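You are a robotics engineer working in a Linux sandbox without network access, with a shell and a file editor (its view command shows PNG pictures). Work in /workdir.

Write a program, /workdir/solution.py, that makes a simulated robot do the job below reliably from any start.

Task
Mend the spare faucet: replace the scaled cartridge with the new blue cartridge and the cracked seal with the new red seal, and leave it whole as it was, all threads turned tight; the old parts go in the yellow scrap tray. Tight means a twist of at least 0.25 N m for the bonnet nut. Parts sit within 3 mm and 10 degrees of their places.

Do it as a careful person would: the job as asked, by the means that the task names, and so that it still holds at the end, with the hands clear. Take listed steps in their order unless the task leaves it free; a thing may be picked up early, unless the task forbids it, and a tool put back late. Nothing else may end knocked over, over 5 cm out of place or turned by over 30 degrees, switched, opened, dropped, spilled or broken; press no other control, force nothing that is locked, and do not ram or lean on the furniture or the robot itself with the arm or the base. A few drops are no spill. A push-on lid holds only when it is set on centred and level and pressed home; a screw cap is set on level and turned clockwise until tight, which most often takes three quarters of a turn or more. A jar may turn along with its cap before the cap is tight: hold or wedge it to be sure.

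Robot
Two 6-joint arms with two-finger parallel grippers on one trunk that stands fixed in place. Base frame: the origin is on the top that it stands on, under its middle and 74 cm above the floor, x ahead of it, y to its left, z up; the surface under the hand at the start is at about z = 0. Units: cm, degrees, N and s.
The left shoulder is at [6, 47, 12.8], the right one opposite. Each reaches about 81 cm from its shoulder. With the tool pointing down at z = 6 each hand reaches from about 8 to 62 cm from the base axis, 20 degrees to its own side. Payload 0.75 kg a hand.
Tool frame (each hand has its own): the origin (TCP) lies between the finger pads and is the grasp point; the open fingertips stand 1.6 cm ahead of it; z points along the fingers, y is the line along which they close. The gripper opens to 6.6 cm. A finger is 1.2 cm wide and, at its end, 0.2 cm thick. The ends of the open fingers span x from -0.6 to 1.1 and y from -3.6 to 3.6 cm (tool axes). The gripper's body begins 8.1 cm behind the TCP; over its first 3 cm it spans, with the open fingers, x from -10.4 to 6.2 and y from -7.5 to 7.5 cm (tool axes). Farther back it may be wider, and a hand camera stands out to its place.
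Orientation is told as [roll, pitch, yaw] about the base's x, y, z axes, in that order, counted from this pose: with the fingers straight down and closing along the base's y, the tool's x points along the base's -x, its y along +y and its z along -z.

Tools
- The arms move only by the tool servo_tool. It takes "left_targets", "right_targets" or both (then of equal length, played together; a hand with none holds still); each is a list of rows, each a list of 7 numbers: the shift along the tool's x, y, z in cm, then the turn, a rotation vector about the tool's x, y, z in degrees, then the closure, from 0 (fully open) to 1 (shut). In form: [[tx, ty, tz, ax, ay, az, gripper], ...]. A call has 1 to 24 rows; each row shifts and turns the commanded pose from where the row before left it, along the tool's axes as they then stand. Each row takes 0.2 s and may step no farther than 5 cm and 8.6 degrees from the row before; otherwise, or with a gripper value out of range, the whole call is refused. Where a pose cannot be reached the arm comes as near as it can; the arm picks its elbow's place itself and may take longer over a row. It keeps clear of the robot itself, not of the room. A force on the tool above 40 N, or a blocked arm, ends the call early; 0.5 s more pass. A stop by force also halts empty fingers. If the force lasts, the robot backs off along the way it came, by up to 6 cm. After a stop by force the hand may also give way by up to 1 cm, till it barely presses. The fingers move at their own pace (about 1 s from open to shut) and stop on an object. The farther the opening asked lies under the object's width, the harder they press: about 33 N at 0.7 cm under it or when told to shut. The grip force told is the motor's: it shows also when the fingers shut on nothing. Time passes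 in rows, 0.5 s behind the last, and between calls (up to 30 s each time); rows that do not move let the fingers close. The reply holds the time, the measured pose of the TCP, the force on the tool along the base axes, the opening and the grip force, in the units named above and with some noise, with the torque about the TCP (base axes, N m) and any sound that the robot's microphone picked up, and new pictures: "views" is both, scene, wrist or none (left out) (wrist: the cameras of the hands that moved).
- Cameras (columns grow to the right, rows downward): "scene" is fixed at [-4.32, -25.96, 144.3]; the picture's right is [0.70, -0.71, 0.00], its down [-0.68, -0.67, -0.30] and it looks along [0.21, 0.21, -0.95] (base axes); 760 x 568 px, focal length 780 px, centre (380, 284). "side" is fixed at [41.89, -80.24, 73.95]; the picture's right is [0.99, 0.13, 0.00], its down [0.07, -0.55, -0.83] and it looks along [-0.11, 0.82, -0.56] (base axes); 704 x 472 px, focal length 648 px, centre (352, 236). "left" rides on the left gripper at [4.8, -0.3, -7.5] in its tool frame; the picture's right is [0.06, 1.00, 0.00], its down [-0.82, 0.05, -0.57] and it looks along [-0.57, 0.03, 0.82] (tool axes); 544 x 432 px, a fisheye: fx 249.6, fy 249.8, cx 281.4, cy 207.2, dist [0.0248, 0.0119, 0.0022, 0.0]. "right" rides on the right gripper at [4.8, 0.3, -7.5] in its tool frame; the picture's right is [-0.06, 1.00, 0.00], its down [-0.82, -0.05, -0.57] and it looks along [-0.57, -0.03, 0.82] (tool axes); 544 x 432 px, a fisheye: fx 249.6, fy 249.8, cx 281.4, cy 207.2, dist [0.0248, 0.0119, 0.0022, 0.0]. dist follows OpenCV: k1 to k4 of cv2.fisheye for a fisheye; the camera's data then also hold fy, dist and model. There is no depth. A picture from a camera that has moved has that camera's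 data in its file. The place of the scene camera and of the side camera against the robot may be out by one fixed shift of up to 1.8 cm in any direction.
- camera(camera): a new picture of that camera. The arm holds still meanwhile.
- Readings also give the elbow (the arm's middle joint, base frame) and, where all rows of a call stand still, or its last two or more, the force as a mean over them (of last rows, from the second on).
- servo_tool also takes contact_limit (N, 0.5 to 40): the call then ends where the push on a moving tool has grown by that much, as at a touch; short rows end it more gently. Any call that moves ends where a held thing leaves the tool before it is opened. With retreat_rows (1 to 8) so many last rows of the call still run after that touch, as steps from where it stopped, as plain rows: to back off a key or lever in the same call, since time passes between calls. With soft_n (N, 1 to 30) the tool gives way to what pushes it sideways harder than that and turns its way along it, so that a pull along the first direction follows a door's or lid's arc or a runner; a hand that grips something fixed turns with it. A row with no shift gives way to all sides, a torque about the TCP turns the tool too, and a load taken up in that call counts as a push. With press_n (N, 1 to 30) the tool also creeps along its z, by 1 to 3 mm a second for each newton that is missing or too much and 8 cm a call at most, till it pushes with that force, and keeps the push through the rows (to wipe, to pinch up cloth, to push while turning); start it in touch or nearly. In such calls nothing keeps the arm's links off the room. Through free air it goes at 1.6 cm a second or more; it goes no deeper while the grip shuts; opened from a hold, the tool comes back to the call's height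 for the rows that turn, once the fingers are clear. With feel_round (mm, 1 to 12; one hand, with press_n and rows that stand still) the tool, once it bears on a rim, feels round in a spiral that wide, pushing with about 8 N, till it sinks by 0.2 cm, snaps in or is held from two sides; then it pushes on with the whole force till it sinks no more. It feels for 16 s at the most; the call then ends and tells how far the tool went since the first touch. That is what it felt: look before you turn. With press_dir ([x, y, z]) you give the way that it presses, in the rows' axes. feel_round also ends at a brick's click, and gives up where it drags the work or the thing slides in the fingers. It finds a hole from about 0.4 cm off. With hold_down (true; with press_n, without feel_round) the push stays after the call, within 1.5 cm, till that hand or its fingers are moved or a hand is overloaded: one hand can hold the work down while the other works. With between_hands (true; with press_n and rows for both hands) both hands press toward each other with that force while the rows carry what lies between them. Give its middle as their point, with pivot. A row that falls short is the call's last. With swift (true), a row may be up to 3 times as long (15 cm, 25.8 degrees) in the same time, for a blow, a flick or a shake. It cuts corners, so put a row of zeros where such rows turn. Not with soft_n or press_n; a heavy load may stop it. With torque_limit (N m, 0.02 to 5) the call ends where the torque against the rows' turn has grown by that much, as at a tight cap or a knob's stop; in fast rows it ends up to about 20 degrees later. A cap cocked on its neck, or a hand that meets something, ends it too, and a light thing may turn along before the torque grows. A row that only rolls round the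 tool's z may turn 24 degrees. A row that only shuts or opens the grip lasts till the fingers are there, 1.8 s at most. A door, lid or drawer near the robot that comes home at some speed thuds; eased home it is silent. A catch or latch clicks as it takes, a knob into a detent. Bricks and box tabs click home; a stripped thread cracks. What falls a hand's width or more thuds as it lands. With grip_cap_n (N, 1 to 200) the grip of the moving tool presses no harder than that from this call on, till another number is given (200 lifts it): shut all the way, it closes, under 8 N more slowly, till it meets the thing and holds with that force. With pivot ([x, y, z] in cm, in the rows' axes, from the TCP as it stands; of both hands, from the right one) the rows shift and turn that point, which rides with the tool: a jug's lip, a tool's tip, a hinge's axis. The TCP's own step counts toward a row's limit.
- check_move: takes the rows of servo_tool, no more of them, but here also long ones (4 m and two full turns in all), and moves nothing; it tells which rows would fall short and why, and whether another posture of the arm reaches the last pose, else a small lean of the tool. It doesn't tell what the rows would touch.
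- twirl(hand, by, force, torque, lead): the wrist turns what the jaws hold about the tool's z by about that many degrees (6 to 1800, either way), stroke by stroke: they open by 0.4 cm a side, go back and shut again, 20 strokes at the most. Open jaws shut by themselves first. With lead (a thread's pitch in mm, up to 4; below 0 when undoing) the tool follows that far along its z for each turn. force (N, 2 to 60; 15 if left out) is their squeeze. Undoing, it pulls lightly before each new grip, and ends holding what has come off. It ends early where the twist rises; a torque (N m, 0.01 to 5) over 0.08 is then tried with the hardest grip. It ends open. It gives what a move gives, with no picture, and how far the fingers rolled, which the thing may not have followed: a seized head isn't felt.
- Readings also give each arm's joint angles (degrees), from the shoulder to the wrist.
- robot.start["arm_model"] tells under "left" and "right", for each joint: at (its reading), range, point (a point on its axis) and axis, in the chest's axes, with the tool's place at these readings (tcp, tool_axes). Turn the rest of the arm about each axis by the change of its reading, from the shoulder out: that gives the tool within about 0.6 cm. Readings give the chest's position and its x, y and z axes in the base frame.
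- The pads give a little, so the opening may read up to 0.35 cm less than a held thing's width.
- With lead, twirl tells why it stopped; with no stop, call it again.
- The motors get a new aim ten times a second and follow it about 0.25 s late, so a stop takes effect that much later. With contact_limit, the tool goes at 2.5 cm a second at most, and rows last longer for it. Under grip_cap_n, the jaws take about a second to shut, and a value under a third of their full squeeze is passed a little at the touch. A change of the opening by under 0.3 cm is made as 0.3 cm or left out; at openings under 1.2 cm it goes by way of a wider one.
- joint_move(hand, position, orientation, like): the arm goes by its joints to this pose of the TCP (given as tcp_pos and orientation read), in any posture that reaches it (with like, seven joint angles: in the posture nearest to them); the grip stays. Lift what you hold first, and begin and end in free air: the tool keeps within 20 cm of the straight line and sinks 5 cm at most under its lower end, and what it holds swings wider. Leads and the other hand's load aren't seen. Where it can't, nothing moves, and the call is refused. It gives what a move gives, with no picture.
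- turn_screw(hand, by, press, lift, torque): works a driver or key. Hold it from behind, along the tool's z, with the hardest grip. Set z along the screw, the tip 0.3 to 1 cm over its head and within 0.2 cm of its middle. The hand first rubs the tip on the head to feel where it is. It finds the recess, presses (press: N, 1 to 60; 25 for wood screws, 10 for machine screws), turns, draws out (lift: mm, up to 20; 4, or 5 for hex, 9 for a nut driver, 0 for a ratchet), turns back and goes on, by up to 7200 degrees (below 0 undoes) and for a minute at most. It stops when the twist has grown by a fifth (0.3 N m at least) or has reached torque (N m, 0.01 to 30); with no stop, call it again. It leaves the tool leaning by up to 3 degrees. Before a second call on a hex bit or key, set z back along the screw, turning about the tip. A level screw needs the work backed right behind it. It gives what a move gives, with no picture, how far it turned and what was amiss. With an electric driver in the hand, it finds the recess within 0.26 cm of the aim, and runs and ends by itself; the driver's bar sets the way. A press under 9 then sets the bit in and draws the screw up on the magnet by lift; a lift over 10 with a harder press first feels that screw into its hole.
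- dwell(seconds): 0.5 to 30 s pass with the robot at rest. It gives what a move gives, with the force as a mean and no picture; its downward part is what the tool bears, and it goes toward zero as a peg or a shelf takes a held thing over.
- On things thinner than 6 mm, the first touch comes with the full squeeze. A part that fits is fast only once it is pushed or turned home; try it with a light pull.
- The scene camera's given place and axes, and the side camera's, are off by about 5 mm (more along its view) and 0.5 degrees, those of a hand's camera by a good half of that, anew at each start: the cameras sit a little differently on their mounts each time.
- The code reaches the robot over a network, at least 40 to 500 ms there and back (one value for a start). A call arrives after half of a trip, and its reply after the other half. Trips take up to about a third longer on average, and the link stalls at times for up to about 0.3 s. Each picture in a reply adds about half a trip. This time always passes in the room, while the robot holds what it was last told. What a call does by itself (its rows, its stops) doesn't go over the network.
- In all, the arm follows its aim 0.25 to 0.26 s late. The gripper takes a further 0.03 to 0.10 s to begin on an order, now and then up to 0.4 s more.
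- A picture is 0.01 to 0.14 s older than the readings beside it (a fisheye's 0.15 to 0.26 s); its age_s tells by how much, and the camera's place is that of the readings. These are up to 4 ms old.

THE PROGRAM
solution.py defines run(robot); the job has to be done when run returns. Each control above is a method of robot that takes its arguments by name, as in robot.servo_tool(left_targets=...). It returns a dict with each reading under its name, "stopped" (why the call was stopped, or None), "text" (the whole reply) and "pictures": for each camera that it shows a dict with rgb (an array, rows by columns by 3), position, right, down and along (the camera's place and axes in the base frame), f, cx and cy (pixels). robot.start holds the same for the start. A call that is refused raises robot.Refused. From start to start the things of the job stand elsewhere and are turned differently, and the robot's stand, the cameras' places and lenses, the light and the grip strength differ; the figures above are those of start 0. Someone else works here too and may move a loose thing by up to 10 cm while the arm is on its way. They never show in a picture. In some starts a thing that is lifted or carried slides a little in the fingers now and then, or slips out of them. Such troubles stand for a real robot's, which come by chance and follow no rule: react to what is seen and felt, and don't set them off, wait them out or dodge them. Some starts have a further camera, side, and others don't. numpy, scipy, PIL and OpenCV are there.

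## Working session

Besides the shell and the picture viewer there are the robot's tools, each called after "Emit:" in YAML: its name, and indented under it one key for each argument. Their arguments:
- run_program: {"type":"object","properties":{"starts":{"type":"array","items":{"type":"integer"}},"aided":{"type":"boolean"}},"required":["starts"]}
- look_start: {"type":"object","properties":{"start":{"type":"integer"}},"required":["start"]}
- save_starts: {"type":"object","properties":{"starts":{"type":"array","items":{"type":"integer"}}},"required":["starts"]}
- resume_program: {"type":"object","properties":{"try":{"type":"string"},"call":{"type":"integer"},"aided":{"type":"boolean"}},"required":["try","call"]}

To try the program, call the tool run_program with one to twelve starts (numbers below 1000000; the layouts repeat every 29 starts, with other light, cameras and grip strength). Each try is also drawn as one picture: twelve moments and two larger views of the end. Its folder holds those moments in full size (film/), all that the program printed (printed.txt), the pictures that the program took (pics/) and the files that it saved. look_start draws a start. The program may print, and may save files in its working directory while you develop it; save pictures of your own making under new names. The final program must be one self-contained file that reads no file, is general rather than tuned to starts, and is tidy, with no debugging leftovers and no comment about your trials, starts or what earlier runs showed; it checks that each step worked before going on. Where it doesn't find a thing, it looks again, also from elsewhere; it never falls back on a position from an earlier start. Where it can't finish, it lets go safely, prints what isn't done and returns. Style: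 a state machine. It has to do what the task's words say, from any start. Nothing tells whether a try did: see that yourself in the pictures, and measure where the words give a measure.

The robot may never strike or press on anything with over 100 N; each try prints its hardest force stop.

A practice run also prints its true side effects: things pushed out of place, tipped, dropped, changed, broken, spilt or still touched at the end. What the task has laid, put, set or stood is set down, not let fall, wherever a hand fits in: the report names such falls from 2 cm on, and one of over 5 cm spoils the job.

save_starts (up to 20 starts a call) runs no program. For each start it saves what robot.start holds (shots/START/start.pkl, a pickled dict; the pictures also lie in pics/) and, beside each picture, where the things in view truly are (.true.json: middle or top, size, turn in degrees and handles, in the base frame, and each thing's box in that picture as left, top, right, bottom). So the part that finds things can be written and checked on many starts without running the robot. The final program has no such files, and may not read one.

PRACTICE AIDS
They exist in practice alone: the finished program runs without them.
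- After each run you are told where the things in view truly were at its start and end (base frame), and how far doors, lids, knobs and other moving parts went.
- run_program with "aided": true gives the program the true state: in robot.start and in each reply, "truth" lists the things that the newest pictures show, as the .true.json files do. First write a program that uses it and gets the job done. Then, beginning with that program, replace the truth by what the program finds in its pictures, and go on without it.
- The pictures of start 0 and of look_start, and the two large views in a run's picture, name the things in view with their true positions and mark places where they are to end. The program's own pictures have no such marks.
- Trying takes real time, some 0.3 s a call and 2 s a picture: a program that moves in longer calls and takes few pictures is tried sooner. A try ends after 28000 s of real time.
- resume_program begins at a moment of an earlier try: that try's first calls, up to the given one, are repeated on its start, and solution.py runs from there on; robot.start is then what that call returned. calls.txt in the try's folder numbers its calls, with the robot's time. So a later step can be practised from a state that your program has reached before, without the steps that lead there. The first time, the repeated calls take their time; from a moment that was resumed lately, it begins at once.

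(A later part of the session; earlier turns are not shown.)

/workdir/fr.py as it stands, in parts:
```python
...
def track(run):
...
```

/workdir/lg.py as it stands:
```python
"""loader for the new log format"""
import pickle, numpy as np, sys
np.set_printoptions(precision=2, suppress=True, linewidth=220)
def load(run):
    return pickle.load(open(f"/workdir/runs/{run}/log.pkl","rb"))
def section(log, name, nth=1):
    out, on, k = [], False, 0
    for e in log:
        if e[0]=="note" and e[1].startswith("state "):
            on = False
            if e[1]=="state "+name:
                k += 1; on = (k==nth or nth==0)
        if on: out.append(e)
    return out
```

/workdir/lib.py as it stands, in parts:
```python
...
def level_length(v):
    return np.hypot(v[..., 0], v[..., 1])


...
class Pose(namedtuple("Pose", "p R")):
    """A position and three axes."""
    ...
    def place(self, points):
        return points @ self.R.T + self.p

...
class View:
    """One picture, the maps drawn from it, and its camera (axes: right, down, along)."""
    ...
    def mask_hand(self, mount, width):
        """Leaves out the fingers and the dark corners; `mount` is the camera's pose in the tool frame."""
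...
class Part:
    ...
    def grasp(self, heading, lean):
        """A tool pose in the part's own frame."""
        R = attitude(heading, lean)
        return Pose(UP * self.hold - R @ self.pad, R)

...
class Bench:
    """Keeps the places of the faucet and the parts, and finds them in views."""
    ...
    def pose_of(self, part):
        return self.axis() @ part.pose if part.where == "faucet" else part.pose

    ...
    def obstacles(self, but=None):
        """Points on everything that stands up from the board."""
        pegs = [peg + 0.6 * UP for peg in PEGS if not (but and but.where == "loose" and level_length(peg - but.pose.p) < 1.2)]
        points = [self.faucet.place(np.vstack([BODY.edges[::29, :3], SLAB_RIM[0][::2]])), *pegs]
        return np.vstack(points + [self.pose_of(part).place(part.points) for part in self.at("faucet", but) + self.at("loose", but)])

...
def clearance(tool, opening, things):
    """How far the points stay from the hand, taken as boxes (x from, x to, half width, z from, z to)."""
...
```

```bash
cd /workdir
for s in 26 9 2; do echo "--- $s"; awk '/###### scrap_seal 1/,/###### scrap_seal 4|###### scrap_cartridge 1/' runs/008_start$s/dbg.txt | grep -v -E "^  (marks|faucet|check|chose|settle|mount)" | cut -c1-190 | sed 's/  */ /g' | head -60; done
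```

```text
--- 26
###### scrap_seal 1 t 162.7 #86
== seized cracked seal t 180.0 #99 l [ 0.03 -0.16 13.9 ] h-63 l13 w 2.92 F [5.6, -10.4, 0.3] 0.0
 held cracked seal 0.47 [-0.16 0.28 13.31] tilt 2.0 slid [ 0.06 -0. -0.16] T [-0.1 0.2 13.1] -3/3
 gauge scaled cartridge 0.59 [-0.01 0.03 9.3 ] tilt 0.6 T [-0.05 0.2 9.3 ] -1/4
 sink [-0. 0.11 -0.68]
== seized cracked seal t 190.5 #107 l [ 0.13 -0.19 14.04] h-63 l14 w 2.91 F [5.2, -12.0, 2.3] 0.01
 held cracked seal 0.47 [-0.09 0.16 13.28] tilt 0.6 slid [-0.11 -0.01 -0.28] T [ 0. 0.1 13.2] -4/1
 gauge scaled cartridge 0.56 [-0.01 0.02 9.36] tilt 0.3 T [-0.05 0.11 9.3 ] -5/1
 sink [-0. 0.08 -0.76]
== seized cracked seal t 201.6 #115 l [ 0.12 -0.31 14.2 ] h-63 l14 w 2.91 F [0.1, -1.4, 3.3] -0.02
 held cracked seal 0.48 [-0.11 0.29 14.02] tilt 4.7 slid [-0.11 0. -0.71] T [-0.1 0.4 14. ] -4/4
 gauge scaled cartridge 0.40 [-0.01 0.04 9.82] tilt 0.9 T [-0.15 0.32 10. ] -7/6
 sink [ 0.03 0.05 -0.54]
== seized cracked seal t 212.7 #123 l [ 0.17 -0.26 14.47] h-63 l14 w 2.86 F [1.1, -2.1, 5.0] 0.01
 TEXT #124 ['stopped in row 1 (left hand): the held thing left the tool; the commanded pose is now the measured one']
TROUBLE scrap_seal the cracked seal slipped from the hand
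###### scrap_seal 2 t 213.6 #124
== find cracked seal t 215.1 #125 l [ 0.12 -0.14 14.67] h-63 l14 w 4.21 F [0.7, -3.5, 1.3] 0.01
 gauge cracked seal 0.49 [-0.01 0.17 12.59] tilt 1.0 T [ 0.1 0. 12.3] -3/0
TROUBLE scrap_seal the cracked seal is not seen in the tray
###### scrap_seal 3 t 216.7 #126
== seized cracked seal t 230.0 #136 l [ 0.1 -0.33 14.57] h-63 l13 w 1.81 F [-2.4, 5.7, -0.4] 0.03
== seized cracked seal t 236.8 #142 l [ 0.14 -0.16 14.34] h-63 l13 w 2.9 F [0.2, -1.6, 0.4] -0.01
 held cracked seal 0.56 [-0.02 0.15 13.67] tilt 1.0 slid [ 0.12 -0.01 0.14] T [ 0.1 0.1 13.5] -2/0
 gauge scaled cartridge 0.65 [ 0.04 -0.03 8.34] tilt 1.0 T [0.05 0. 8.5 ] -1/0
 held cracked seal 0.59 [-0.05 0.15 17.05] tilt 1.0 slid [-0.02 0.01 0.05] T [ 0. 0.1 17. ] -2/0
== pulled off t 241.5 #144 l [ 0.08 -0.12 18.92] h-63 l14 w 2.9 F [-0.4, 1.2, -5.9] 0.01
 TRAY [ 8.58 24.22 0. ] -83.55823159890353 0.38856015
 loose tray 0.22 [ 8.64 24.38 0.83] -78/0 moved [ 0.06 0.16 -0.04] T [ 8. 20.5 0.9] 0/0
 held cracked seal 0.61 [ 9.08 23.62 8.45] tilt 0.4 slid [-0.01 0.01 0.03] T [ 9.1 23.5 8.3] -5/1
 loose tray 0.48 [ 7.42 23.99 0.89] -90/0 moved [-1.17 -0.23 0.02] T [ 8. 20.5 0.9] 0/0
 sink [ 0.34 -0.1 0.01]
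 sink [ 0.15 0.05 -0.38]
== down cracked seal t 252.2 #152 l [ 7.86 22.67 3.18] h-72 l15 w 2.9 F [1.0, -1.2, 2.8] 0.01
 loose cracked seal 0.88 [ 7.76 22.91 1.37] -9/0 moved [-0.01 0.01 0.08] T [ 7.7 22.8 1.3] -12/0
###### scrap_cartridge 1 t 255.3 #154
--- 9
###### scrap_seal 1 t 188.3 #86
== seized cracked seal t 202.4 #95 l [ 0.13 -0.22 14.07] h-63 l14 w 2.92 F [7.1, -12.9, 2.5] -0.03
 TEXT #96 ['stopped in row 6 (left hand): the held thing left the tool; the commanded pose is now the measured one']
TROUBLE scrap_seal the cracked seal slipped from the hand
###### scrap_seal 2 t 204.8 #96
== find cracked seal t 207.2 #97 l [ 0.11 -0.14 15.46] h-63 l13 w 4.33 F [0.9, -2.4, 0.9] 0.03
 gauge cracked seal 0.33 [-0.35 0.44 12.01] tilt 1.5 T [ 0.1 0.1 12.3] -2/0
 SEARCH cracked seal 3 False 0.00 [-0.06 0.14 13.54] 0 T [ 0.1 0.1 12.3] -2/0
 SEARCH cracked seal 12 False 0.42 [-1.34 -5.15 4.1 ] 4 0.39 [-1.4 -5.73 3.66] 9 T [ 0.1 0.1 12.3] -2/0
 SEARCH cracked seal 3 False 0.20 [-4.19 -3.02 3.78] -4 0.20 [-4.21 -3.13 3.53] -4 T [ 0.1 0.1 12.3] -2/0
 SEARCH cracked seal 12 False 0.49 [ 3.84 -3.35 3.72] 11 0.46 [ 3.85 -3.35 3.65] 7 T [ 0.1 0.1 12.3] -2/0
 SEARCH cracked seal 3 False 0.14 [ 5.58 -2.75 3.7 ] 5 0.14 [ 5.48 -5.34 3.66] -1 T [ 0.1 0.1 12.3] -2/0
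 SEARCH cracked seal 12 False 0.00 [-2.76 12.16 0.69] 1 0.00 [-0.14 16.85 1.13] 2 T [ 0.1 0.1 12.3] -2/0
 SEARCH cracked seal 12 False 0.17 [-4.37 16.8 1.15] 3 0.09 [-6.55 17.83 0.51] 3 T [ 0.1 0.1 12.3] -2/0
 SEARCH cracked seal 12 False 0.28 [ 5.71 24.67 0.7 ] 0 0.27 [ 5.51 24.91 1.09] -6 T(old) [ 0.1 0.1 12.3] -2/0
 SEARCH cracked seal 12 False 0.41 [ -8.93 -13.55 1.04] -8 0.38 [ -8.96 -13.36 1.37] 1 T [ 0.1 0.1 12.3] -2/0
 SEARCH cracked seal 3 False 0.27 [ -9.01 -13.93 0.82] -6 0.26 [ -9.1 -13.65 1.22] -3 T(old) [ 0.1 0.1 12.3] -2/0
 SEARCH cracked seal 12 False 0.18 [5.48 6.1 3.52] 2 0.15 [3.41 8.62 0.82] 1 T [ 0.1 0.1 12.3] -2/0
 SEARCH cracked seal 12 False 0.66 [ -3.94 -24.74 0.94] -5 0.64 [ -3.92 -25.03 0.66] 2 T [ 0.1 0.1 12.3] -2/0
 SEARCH cracked seal 3 False 0.77 [ -3.97 -24.23 1.52] -1 0.73 [ -3.93 -24.37 1.42] 2 T(old) [ 0.1 0.1 12.3] -2/0
TROUBLE scrap_seal the left hand cannot get at the cracked seal
###### scrap_seal 3 t 256.1 #125
TROUBLE scrap_seal the left hand cannot get at the cracked seal
###### scrap_seal 4 t 256.1 #125
--- 2
###### scrap_seal 1 t 150.0 #92
== seized cracked seal t 163.6 #102 l [ 0.19 -0.5 14.34] h-59 l21 w 2.88 F [6.6, -11.0, 1.0] -0.04
 TEXT #103 ['stopped in row 7 (left hand): the held thing left the tool; the commanded pose is now the measured one']
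TROUBLE scrap_seal the cracked seal slipped from the hand
###### scrap_seal 2 t 166.1 #103
== find cracked seal t 167.3 #104 l [ 0.1 -0.35 16.09] h-58 l21 w 4.26 F [2.1, -4.1, 3.0] 0.01
 gauge cracked seal 0.67 [ 0.05 0.04 12.32] tilt 0.7 T [ 0.2 -0.4 12.3] 6/0
TROUBLE scrap_seal the cracked seal is not seen in the tray
###### scrap_seal 3 t 168.7 #105
== seized cracked seal t 178.3 #114 l [ 0.28 -0.37 14.16] h-59 l22 w 2.91 F [-3.5, 6.3, -0.4] 0.04
 held cracked seal 0.44 [ 0.29 -0.31 13.84] tilt 0.3 slid [ 0.04 0. -0.02] T [ 0.2 -0.3 13.8] 4/1
 gauge scaled cartridge 0.49 [ 0.05 -0.01 9.88] tilt 1.5 T [ 0.25 -0.3 9.9 ] -1/1
 sink [-0.1 0.09 0.18]
 sink [-0.13 0.1 -0.22]
 sink [-0.13 0.1 -0.22]
== seized cracked seal t 189.6 #124 l [ 0.17 -0.32 14.72] h-59 l22 w 1.8 F [4.9, -8.2, -0.1] -0.01
== seized cracked seal t 195.4 #130 l [ 0.27 -0.29 14.21] h-59 l23 w 2.91 F [0.3, -0.9, -0.3] -0.02
 held cracked seal 0.38 [ 0.18 -0.25 13.48] tilt 0.4 slid [-0.04 -0. -0.02] T [ 0.2 -0.4 13.4] 3/0
 gauge scaled cartridge 0.53 [ 0.02 -0.03 9.53] tilt 1.3 T [ 0.15 -0.39 9.6 ] -3/0
 sink [-0.02 0.03 -0.05]
 sink [-0.07 0.11 -0.22]
 sink [-0.09 0.11 -0.22]
== seized cracked seal t 208.7 #142 l [ 0.15 -0.29 14.13] h-59 l22 w 2.91 F [2.5, -3.3, 0.6] 0.06
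 held cracked seal 0.49 [ 0.09 -0.19 12.82] tilt 1.5 slid [-0.18 -0.01 -0.06] T [ 0.1 -0.2 12.9] 2/2
 gauge scaled cartridge 0.55 [ 0. -0.04 8.85] tilt 0.9 T [ 0.05 -0.19 9. ] -3/4
 held cracked seal 0.39 [ 0.24 -0.19 17.1 ] tilt 1.5 slid [-0. -0.01 -0.01] T [ 0.2 -0.2 17.2] 2/2
== pulled off t 213.1 #144 l [ 0.23 -0.18 18.98] h-59 l22 w 2.91 F [-10.4, 17.9, -6.8] 0.05
 TRAY [ 7.96 20.62 0. ] -0.16573189523386134 0.69484055
 loose tray 0.70 [ 8.22 20.56 0.43] -0/0 moved [ 0.26 -0.05 -0.44] T [ 8. 20.5 0.9] 0/0
 held cracked seal 0.45 [ 9.17 20.83 7.71] tilt 0.4 slid [-0. 0. -0.01] T [ 9.1 20.8 7.7] 83/2
 loose tray 0.59 [ 8.25 20.69 0.62] -0/0 moved [0.04 0.12 0.19] T [ 8. 20.5 0.9] 0/0
 TEXT #150 ['stopped in row 1 (left hand): the force on the tool passed its limit at 40 N (the readings are from after the stop); the commanded pose is now the measured one']
TROUBLE scrap_seal the left hand was held up
###### scrap_seal 4 t 221.4 #150
```

```bash
cd /workdir
for s in 9; do echo "--- $s"; awk '/###### nut_off 1/,/###### scrap_seal 1/' runs/008_start$s/dbg.txt | grep -v -E "^  (marks|check|chose|settle|mount)" | cut -c1-190 | sed 's/  */ /g' | head -60; done; for s in 3 23 6 17 26 20 4 8 0 15 9 2; do echo "--- $s"; grep -E "TRAY|loose tray|tray is" runs/008_start$s/dbg.txt | sed 's/ moved.*//; s/loose tray//; s/\(\.[0-9][0-9]\)[0-9]*/\1/g; s/  */ /g' | tr '\n' '|' | cut -c1-520; echo; done
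```

```text
--- 9
###### nut_off 1 t 145.5 #66
 faucet 0.61 [0.05 0.09] 0.4 shift [-0. 0.01 -0.01] T [0. 0.1] 0
 faucet 0.54 [0.06 0.1 ] 0.5 shift [-0.02 -0.02 -0.05] T [0. 0.1] 0
== seized bonnet nut t 152.6 #70 l [ 0.01 0.06 13.17] h-63 l20 w 4.29 F [1.7, -2.7, 7.7] -0.02
 held bonnet nut 0.72 [ 0.03 0.13 10.93] tilt 0.1 slid [ 0.05 0.02 -0.11] T [ 0.1 0.1 10.9] 176/0
 faucet 0.53 [0.07 0.09] 0.5 shift [-0.04 0.02 0. ] T [0. 0.1] 0
 held bonnet nut 0.75 [-0.07 0.31 11.49] tilt 0.8 slid [ 0. 0. -0.01] T [ 0. 0.3 11.5] 176/0
 held bonnet nut 0.76 [-0.07 0.31 11.49] tilt 0.8 slid [ 0. 0. -0.] T [ 0. 0.3 11.5] 176/0
 faucet 0.51 [0.08 0.1 ] 0.5 shift [-0.04 0.01 -0.01] T [0. 0.1] 0
 held bonnet nut 0.68 [-0.16 0.35 16.85] tilt 1.2 slid [-0.01 0.01 0.01] T [-0.2 0.3 16.8] 175/1
== pulled off t 158.4 #73 l [-0.16 0.25 19.08] h-63 l19 w 4.29 F [1.0, -4.4, -4.8] 0.04
 TEXT #75 ['heard: thud', 'stopped in row 10 (left hand): the held thing left the tool; the commanded pose is now the measured one']
TROUBLE nut_off the bonnet nut slipped from the hand
###### nut_off 2 t 162.3 #75
== find bonnet nut t 164.4 #76 l [-0. 25.31 12.79] h-11 l20 w 5.69 F [-1.7, 1.4, -1.4] -0.11
 SEARCH bonnet nut 3 False 0.18 [ 5.34 25.2 0.71] 1 0.17 [ 5.05 25.34 1.26] 14 T [-0.3 16.6 0.9] -48/180
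 SEARCH bonnet nut 3 True 0.33 [ 5.75 27.05 3.07] -86 0.32 [ 5.69 27.11 3.32] -88 T [-0.3 16.6 0.9] -48/180
 SEARCH bonnet nut 12 False 0.43 [-0.29 16.52 0.53] 1 0.42 [-0.28 16.62 0.8 ] -1 T [-0.3 16.6 0.9] -48/180
 SEARCH bonnet nut 12 True 0.43 [-0.14 18.71 2.93] -94 0.41 [-0.14 18.76 3.01] -94 T [-0.3 16.6 0.9] -48/180
 SEARCH bonnet nut 3 False 0.26 [-0.4 16.74 0.58] -0 0.25 [-0.27 16.61 0.35] -6 T [-0.3 16.6 0.9] -48/180
 SEARCH bonnet nut 3 True 0.24 [-0.22 18.42 3.15] -102 0.23 [-0.18 18.42 3.13] -103 T [-0.3 16.6 0.9] -48/180
 SEARCH bonnet nut 12 False 0.50 [-0.23 16.62 0.93] -3 0.48 [-0.24 16.62 0.9 ] -2 T [-0.3 16.6 0.9] -48/180
 SEARCH bonnet nut 12 True 0.41 [-0.95 18.64 3.25] -71 0.40 [-0.93 18.69 3.34] -72 T [-0.3 16.6 0.9] -48/180
 SEARCH bonnet nut 3 False 0.51 [-0.28 16.6 0.91] -1 0.51 [-0.29 16.6 0.92] -7 T [-0.3 16.6 0.9] -48/180
 SEARCH bonnet nut 3 True 0.31 [-0.85 16.47 3.06] 54 0.26 [-2.86 17.17 2.92] -158 T [-0.3 16.6 0.9] -48/180
###### scrap_seal 1 t 188.3 #86
--- 3
 TRAY [ 7.96 20.4 0. ] -1.14 0.60| 0.49 [ 8.28 20.83 0.81] -0/0| TRAY [ 7.86 20.62 0. ] 0.0 0.93| 0.81 [ 8.36 20.56 0.38] -0/0| TRAY [ 9.09 22.2 0. ] -89.83 0.44| 0.47 [ 9.76 21.99 0.89] -90/0| 0.31 [ 9.74 21.66 1.31] -87/0|TROUBLE scrap_seal the tray is not where it was| TRAY [ 7.82 20.62 0. ] -0.73 0.76| 0.70 [ 8.22 20.56 0.47] -0/0| 0.76 [ 8.2 20.62 0.65] 0/0| TRAY [ 7.96 20.62 0. ] -0.16 0.75| 0.76 [ 8.39 20.57 0.37] 0/0| 0.59 [ 8.43 20.53 0.54] -0/0| 0.62 [ 8.35 20.56 0.44] -0/0| 0.69 [ 8.49 20.51 0.49] -0/0|

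--- 23
 TRAY [ 7.38 20.04 0. ] 0.0 0.43| 0.79 [ 8.19 20.98 0.73] 1/0| TRAY [ 7.86 20.62 0. ] 0.0 0.78| 0.79 [ 8.25 20.55 0.42] -0/0| 0.68 [ 8.18 20.57 0.37] 1/0| TRAY [ 9.11 22.13 0. ] -89.26 0.40| 0.58 [ 9.75 21.68 0.95] -90/0| 0.42 [ 9.64 21.8 1.38] -90/0| 0.28 [ 9.78 21.87 1.36] -87/0| TRAY [ 8.01 20.62 0. ] 0.0 0.95| 0.76 [ 8.31 20.45 0.36] 0/0| 0.55 [ 8.11 20.37 0.35] -0/0|

--- 6
 TRAY [ 8.01 20.59 0. ] 0.0 0.93| 0.67 [ 8.34 20.48 0.27] 0/0| TRAY [ 8.08 20.62 0. ] 0.0 0.93| 0.77 [ 8.4 20.57 0.35] 0/0| TRAY [ 7.86 20.62 0. ] -1.71 0.73| 0.78 [ 8.3 20.55 0.4 ] -0/0| 0.46 [ 8.39 20.59 0.81] -1/0| TRAY [ 7.96 20.62 0. ] -0.16 0.73| 0.69 [ 8.31 20.46 1.01] 0/0| 0.37 [ 8.46 20.55 0.93] -2/0| 0.60 [ 8.37 20.57 0.47] -0/0| 0.56 [ 8.52 20.49 0.15] 0/0|

--- 17
 TRAY [ 7.96 20.4 0. ] 0.0 0.55| 0.47 [ 8.09 20.72 0.83] 1/0| TRAY [ 8.08 20.62 0. ] 0.0 0.96| 0.82 [ 8.29 20.53 0.42] 0/0| TRAY [ 7.86 20.62 0. ] 0.0 0.82| 0.79 [ 8.28 20.53 0.39] -0/0| 0.56 [ 8.3 20.48 0.43] -0/0| TRAY [ 7.96 20.4 0. ] -1.30 0.73| 0.76 [ 8.3 20.45 0.4 ] -0/0| 0.63 [ 8.25 20.36 0.45] 0/0| 0.70 [ 8.38 20.16 0.02] -0/0| 0.65 [ 8.27 20.05 -0.04] -0/0|

--- 26
 TRAY [ 7.96 20.4 0. ] 0.0 0.61| 0.52 [ 8.27 20.58 0.72] 1/0| TRAY [ 7.86 20.62 0. ] 0.0 0.96| 0.83 [ 8.32 20.54 0.34] -0/0| TRAY [ 8.58 24.22 0. ] -83.55 0.38| 0.22 [ 8.64 24.38 0.83] -78/0| 0.48 [ 7.42 23.99 0.89] -90/0| TRAY [ 2.73 18.43 0. ] -85.84 0.31| 0.22 [ 2.62 18.79 0.87] -76/0| 0.16 [ 3.55 19.25 0.89] -89/0|TROUBLE scrap_cartridge the tray is not where it was| TRAY [ 7.6 24.58 0. ] 57.71 0.35| 0.16 [ 8.77 24.12 0.89] 57/0| 0.16 [ 6.63 24.26 0.91] 56/0|TROUBLE scrap_cartridge the tray is not where it was|

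--- 20
 TRAY [ 7.96 20.54 0. ] 0.0 0.65| 0.52 [ 8.35 20.54 0.58] -0/0| TRAY [ 7.86 20.62 0. ] 0.0 0.96| 0.84 [ 8.27 20.53 0.4 ] -0/0| TRAY [ 8.01 20.62 0. ] 0.0 0.87| 0.81 [ 8.27 20.51 0.38] -0/0| 0.66 [ 8.23 20.61 0.71] -0/0| TRAY [ 7.96 20.47 0. ] -1.30 0.69| 0.76 [ 8.33 20.42 0.38] -0/0| 0.66 [ 8.27 20.36 0.45] 0/0| 0.65 [ 8.44 20.21 0.18] 0/0| 0.66 [ 8.33 20.13 0.25] 0/0|

--- 4
 TRAY [ 7.46 18.72 0. ] -90.0 0.43| 0.28 [ 6.86 19.2 0.78] -88/0| TRAY [ 8.08 20.62 0. ] 0.0 0.90| 0.74 [ 8.4 20.59 0.4 ] -0/0| TRAY [ 7.86 20.62 0. ] 0.0 0.78| 0.79 [ 8.29 20.55 0.43] -0/0| 0.77 [ 8.17 20.61 0.69] 0/0| TRAY [ 7.96 20.62 0. ] -0.16 0.73| 0.75 [ 8.34 20.55 0.45] -0/0| 0.62 [ 8.07 20.51 0.53] -0/0|

--- 8
 TRAY [ 8.08 20.4 0. ] 0.0 0.59| 0.55 [ 8.39 20.75 0.69] -0/0| TRAY [ 7.86 20.62 0. ] 0.0 0.94| 0.83 [ 8.26 20.52 0.39] -0/0| TRAY [ 7.86 20.62 0. ] 0.0 0.82| 0.79 [ 8.23 20.54 0.46] -0/0| 0.64 [ 8.18 20.65 0.68] 0/0| TRAY [ 7.96 20.4 0. ] -1.30 0.68| 0.75 [ 8.28 20.46 0.42] -0/0| 0.58 [ 8.38 20.38 0.45] 0/0|

--- 0
 TRAY [ 8.94 20.14 0. ] 0.0 0.47| 0.33 [ 8.14 20.44 0.84] -3/0| TRAY [ 8.08 20.62 0. ] 0.0 0.89| 0.76 [ 8.36 20.55 0.41] 0/0| TRAY [ 7.96 20.62 0. ] -0.73 0.76| 0.71 [ 8.34 20.58 0.36] 0/0| 0.57 [ 8.49 20.6 0.74] -1/0| TRAY [ 7.96 20.62 0. ] -0.16 0.73| 0.70 [ 8.44 20.56 0.39] 0/0| 0.55 [ 8.43 20.51 0.53] 0/0|

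--- 15
 TRAY [ 7.96 20.4 0. ] -1.71 0.54| 0.62 [ 8.39 20.44 0.7 ] 1/0| TRAY [ 7.86 20.62 0. ] 0.0 0.92| 0.82 [ 8.33 20.56 0.41] 0/0| TRAY [ 7.96 20.62 0. ] -0.73 0.79| 0.76 [ 8.39 20.6 0.31] 0/0| 0.72 [ 8.47 20.61 0.67] -0/0| TRAY [ 7.96 20.62 0. ] -0.16 0.78| 0.67 [ 8.39 20.51 0.84] 0/0| 0.68 [ 8.41 20.5 0.48] -0/0|

--- 9
 TRAY [ 7.96 20.4 0. ] 0.57 0.57| 0.38 [ 8.29 20.46 0.71] 2/0| TRAY [ 8.01 20.62 0. ] 0.0 0.98| 0.73 [ 8.29 20.56 0.44] -0/0|

--- 2
 TRAY [ 8.08 20.28 0. ] -1.71 0.53| 0.48 [ 8.3 20.51 0.88] -0/0| TRAY [ 7.96 20.62 0. ] -0.16 0.69| 0.70 [ 8.22 20.56 0.43] -0/0| 0.59 [ 8.25 20.69 0.62] -0/0| TRAY [ 7.89 20.62 0. ] -0.73 0.71| 0.74 [ 8.28 20.52 0.42] -0/0| 0.51 [ 8.24 20.49 0.62] -1/0| TRAY [ 7.89 20.62 0. ] -0.16 0.69| 0.65 [ 8.25 20.46 0.88] -0/0| 0.63 [ 8.26 20.53 0.72] -0/0| TRAY [ 7.96 20.62 0. ] -0.16 0.68| 0.71 [ 8.32 20.47 0.43] -0/0| 0.67 [ 8.24 20.51 0.71] 0/0| TRAY [ 7.96 20.62 0. ] -0.16 0.67| 0.64 [ 8.3 20.43 0.9 ] -0/0| 0.65 [ 8.34 
```

```bash
cd /workdir && cat >> lg.py <<'EOF'
def looks(log):
    state=""
    for e in log:
        if e[0]=="note" and e[1].startswith("state "): state=e[1][6:]
        if e[0]=="look": yield state, e[1], e[2], e[3]
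def sheet(items, cols=3, scale=1.0, name="pics/m.png"):
    import cv2
    ims=[]
    for tag,rgb in items:
        im=cv2.resize(np.ascontiguousarray(np.asarray(rgb,np.uint8)[...,::-1]),None,fx=scale,fy=scale,interpolation=cv2.INTER_AREA if scale<1 else cv2.INTER_CUBIC)
        cv2.putText(im,tag,(3,14),0,0.45,(255,0,255),1); ims.append(im)
    while len(ims)%cols: ims.append(np.zeros_like(ims[0]))
    cv2.imwrite("/workdir/"+name,np.vstack([np.hstack(ims[k:k+cols]) for k in range(0,len(ims),cols)]))
EOF
python3 - <<'EOF'
from lg import *
items=[]
for run,ns in (("008_start3",(104,105,106,107)),("008_start26",(145,146,147,163,164)),("008_start9",(76,77,78,79,80,81,82,83,84,85,86))):
    st,log=load(run)
    for state,side,pic,info in looks(log):
        if info["n"] in ns: items.append(("%s #%d"%(run[4:],info["n"]),pic["rgb"]))
print(len(items)); sheet(items[:12],4,0.7)
EOF
```

```text
9
```

View /workdir/pics/m.png

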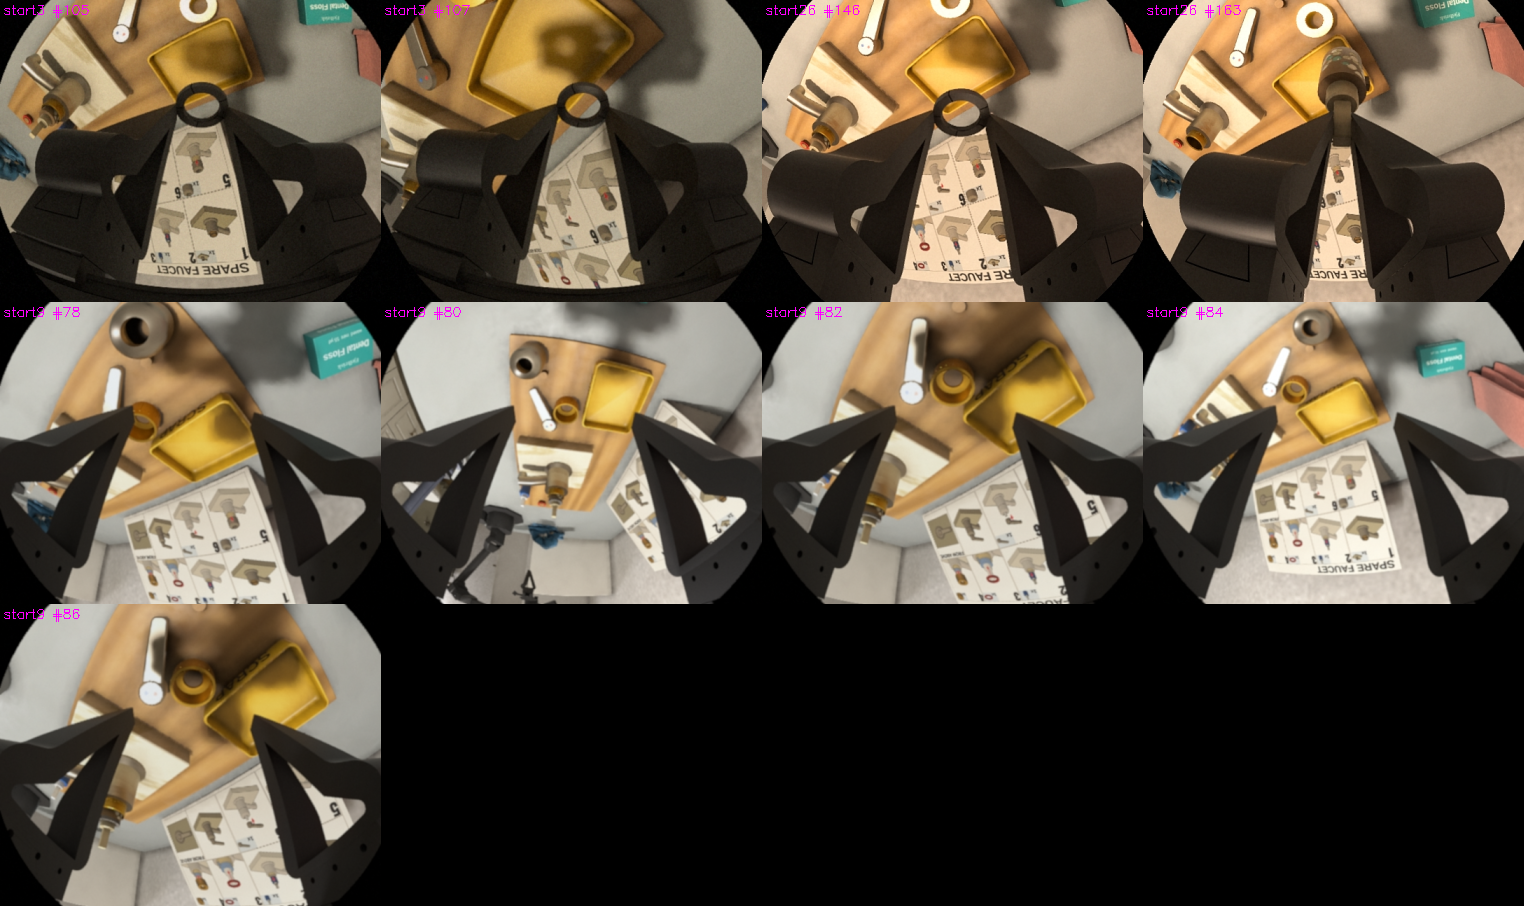

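```bash
cd /workdir && cat >> lg.py <<'EOF'
def bench_at(info):
    import lib
    b=lib.Bench(); b.faucet=lib.Pose(*info["faucet"])
    for p in b.parts:
        w,pose=info["parts"][p.name]; p.where,p.pose=w,(lib.Pose(*pose) if pose else None)
    return b
def view_at(pic,info):
    import lib
    v=lib.View(pic); v.mask_hand(lib.Pose(*info["mount"]),info["w"]); v.pose=lib.Pose(*info["camera"]); v.marks=info["marks"]; return v
EOF
python3 - <<'EOF'
from lg import *
from lib import *
st,log=load("008_start15")
L=list(looks(log)); state,side,pic,info=L[-1]
b=bench_at(info)
for p in b.parts: print(p.name,p.where,p.pose.p,"%.0f"%p.pose.yaw)
b.dome.where="faucet"
for lean in (0,10,20,30):
  for heading in (0,180):
    tool=b.lever.pose@b.lever.grasp(heading,lean)
    print(lean,heading,clearance(tool,b.lever.opening,b.obstacles(b.lever)), [ (p.name,round(clearance(tool,b.lever.opening,b.pose_of(p).place(p.points)),2)) for p in (b.tray,b.old_cartridge)])
EOF
awk '/###### lever_off 1/,/###### dome_off 1/' runs/008_start15/dbg.txt | grep -E "chose|down|loose lever" | cut -c1-150
```

```text
lever loose [-1.45 12.94  1.07] -40
dome faucet [ 0.    0.   10.01] 0
bonnet nut faucet [ 0.   0.  10.3] 0
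cracked seal loose [ 8.54 20.03  1.25] 27
scaled cartridge loose [ 6.95 23.76  1.06] 70
new cartridge faucet [0.   0.   8.45] 0
new seal faucet [ 0.    0.   12.27] 0
tray loose [ 8.41 20.5   0.48] -0
0 0 0.0 [('tray', np.float64(1.58)), ('scaled cartridge', np.float64(6.03))]
0 180 1.032505156637696 [('tray', np.float64(1.63)), ('scaled cartridge', np.float64(6.03))]
10 0 1.1068684571644094 [('tray', np.float64(1.84)), ('scaled cartridge', np.float64(6.04))]
10 180 0.6906603016729018 [('tray', np.float64(1.32)), ('scaled cartridge', np.float64(6.02))]
20 0 1.513611565203794 [('tray', np.float64(1.94)), ('scaled cartridge', np.float64(6.06))]
20 180 0.0 [('tray', np.float64(1.04)), ('scaled cartridge', np.float64(6.03))]
30 0 1.789898753609191 [('tray', np.float64(2.08)), ('scaled cartridge', np.float64(6.1))]
30 180 0.0 [('tray', np.float64(0.72)), ('scaled cartridge', np.float64(6.05))]
  chose 162 of 290 room 1.7 twist 0
== down lever t 21.4 #16 l [-1.72 13.    3.02] h-39 l30 w 2.67 F [-2.4, 1.8, 5.9] 0.04
  loose lever 0.59 [-1.45 12.94  1.07] -40/11 moved [-0.08  0.19 -0.08] T [-1.75 13.22 -0.4 ] -39/11
```

```bash
cd /workdir && python3 - <<'EOF'
from fr import *
import collections
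allF=collections.defaultdict(list); allS=collections.defaultdict(list)
for s in (3,23,6,17,26,20,4,8,0,15):
    T=track("008_start%d"%s)
    for side in ("left","right"):
        M=[m for m in T if m["s"]==side]
        F=collections.defaultdict(list); S=collections.defaultdict(list)
        last=[None]*6
        for m in M:
            dq=np.degrees(m["q1"]-m["q0"]); e=np.degrees(m["c"][-1]-m["q1"])
            if m["odd"] or m["pose"].p[2]<12 or level_length(m["pose"].p)>6 or "contact_limit" in m["opt"] or m["state"] in ("undo_nut","tighten_nut") or np.abs(dq).max()>25:
                last=[None]*6; continue
            dc=np.degrees(np.diff(m["c"],axis=0))
            for j in range(6):
                mono=np.all(dc[:,j]*np.sign(dq[j])>-0.02)
                if abs(dq[j])>0.25 and mono:
                    d=np.sign(dq[j])
                    if last[j]:
                        (F if last[j][0]!=d else S)[j].append(d*(e[j]-last[j][1])/(2 if last[j][0]!=d else 1))
                    last[j]=(d,e[j])
                elif abs(dq[j])>0.25: last[j]=None
        print(s,side[0]," ".join("%.2f(%2d)"%(np.median(F[j]) if F[j] else np.nan,len(F[j])) for j in range(6)))
        for j in range(6): allF[j]+=F[j]; allS[j]+=S[j]
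for j in range(6): print(j,"F",np.percentile(allF[j],[10,25,50,75,90]),len(allF[j]),"same dir diff",np.percentile(allS[j],[10,25,50,75,90]))
EOF
awk '/###### fit_seal 2/,/###### nut_on/' runs/008_start23/dbg.txt | grep -E "gauge|held|==" | tail -5 | cut -c1-160
```

```text
3 l 0.05( 1) 0.76( 5) 0.40(11) 0.06(11) 0.15(16) 0.02(19)
3 r 0.03( 1) 0.74( 1) 0.31( 1) 0.00( 2) 0.12( 2) 0.06( 4)
23 l nan( 0) 0.84( 1) 0.38( 3) 0.10( 3) 0.10( 4) 0.13( 4)
23 r 0.03( 4) 0.66(12) 0.40(16) 0.10(18) 0.13(20) 0.06(24)
6 l 0.05(12) 0.74( 9) 0.39(16) 0.02( 8) 0.16(19) 0.04(27)
6 r nan( 0) 0.94( 1) 0.38(10) 0.07( 7) 0.02(13) -0.01(10)
17 l 0.11( 6) 0.88( 6) 0.49(21) 0.06(16) 0.06(20) 0.04(27)
17 r nan( 0) nan( 0) 0.30( 1) nan( 0) 0.19( 2) -0.03( 1)
26 l 0.10( 3) 0.84( 9) 0.43(19) 0.05(18) 0.16(26) 0.12(22)
26 r nan( 0) 0.66( 1) 0.31( 1) -0.01( 5) 0.09( 6) 0.13( 8)
20 l -0.00(10) 0.71( 5) 0.49(21) 0.06(14) 0.09(23) 0.05(39)
20 r 0.21( 1) 0.60( 1) 0.44( 2) -0.01( 1) 0.18( 3) -0.04( 4)
4 l nan( 0) 0.75( 4) 0.29( 7) 0.03( 6) 0.18( 7) 0.02( 9)
4 r nan( 0) nan( 0) nan( 0) nan( 0) nan( 0) nan( 0)
8 l 0.04( 2) 0.75( 4) 0.30( 6) -0.00( 5) 0.11(10) 0.09(10)
8 r nan( 0) nan( 0) nan( 0) nan( 0) nan( 0) nan( 0)
0 l 0.16( 1) 0.80( 6) 0.44(11) 0.16( 3) 0.08(15) 0.06(12)
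0 r nan( 0) nan( 0) nan( 0) nan( 0) nan( 0) nan( 0)
15 l 0.02( 1) 0.74( 5) 0.40(11) 0.01(12) 0.15(12) 0.03(19)
15 r nan( 0) 0.79( 1) 0.44( 1) 0.13( 1) 0.07( 2) 0.14( 2)
0 F [-0.05  0.01  0.05  0.12  0.16] 42 same dir diff [-0.31 -0.07 -0.01  0.05  0.1 ]
1 F [0.59 0.69 0.76 0.83 0.9 ] 71 same dir diff [-0.33 -0.25 -0.05  0.11  0.3 ]
2 F [0.21 0.3  0.41 0.51 0.6 ] 158 same dir diff [-0.58 -0.34 -0.12  0.17  0.47]
3 F [-0.06 -0.01  0.06  0.1   0.16] 130 same dir diff [-0.43 -0.3  -0.17 -0.02  0.07]
4 F [-0.11  0.01  0.12  0.25  0.35] 200 same dir diff [-0.46 -0.33 -0.07  0.16  0.4 ]
5 F [-0.09 -0.03  0.07  0.13  0.17] 241 same dir diff [-0.45 -0.36 -0.22 -0.05  0.13]
  held new seal 0.23 [ 0.14  0.21 13.97] tilt 0.1 slid [-0.1   0.02 -0.03] T [ 0.1  0.1 13.4] -154/19
  held new seal 0.22 [ 0.02  0.14 13.75] tilt 0.7 slid [-0.1   0.02 -0.05] T [ 0.   0.  13.2] -154/19
== sunk new seal t 349.0 #208 r [ 0.01  0.09 14.01] h53 l20 w 2.91 F [2.1, 4.1, 10.5] -0.01
  held new seal 0.24 [ 0.13  0.22 12.58] tilt 0.5 slid [-0.09 -0.   -0.02] T [ 0.1  0.1 12.2] -154/18
  gauge new seal 0.44 [ 0.01  0.01 12.36] tilt 0.1 T [ 0.1  0.  12.2] -154/16
```

```bash
cd /workdir && wc -l src/*.py
```

```text
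  281 src/a_base.py
  142 src/b_solids.py
  147 src/c_board.py
  262 src/d_arm.py
  213 src/e_bench.py
  322 src/f_hand.py
  318 src/g_job.py
 1685 total
```

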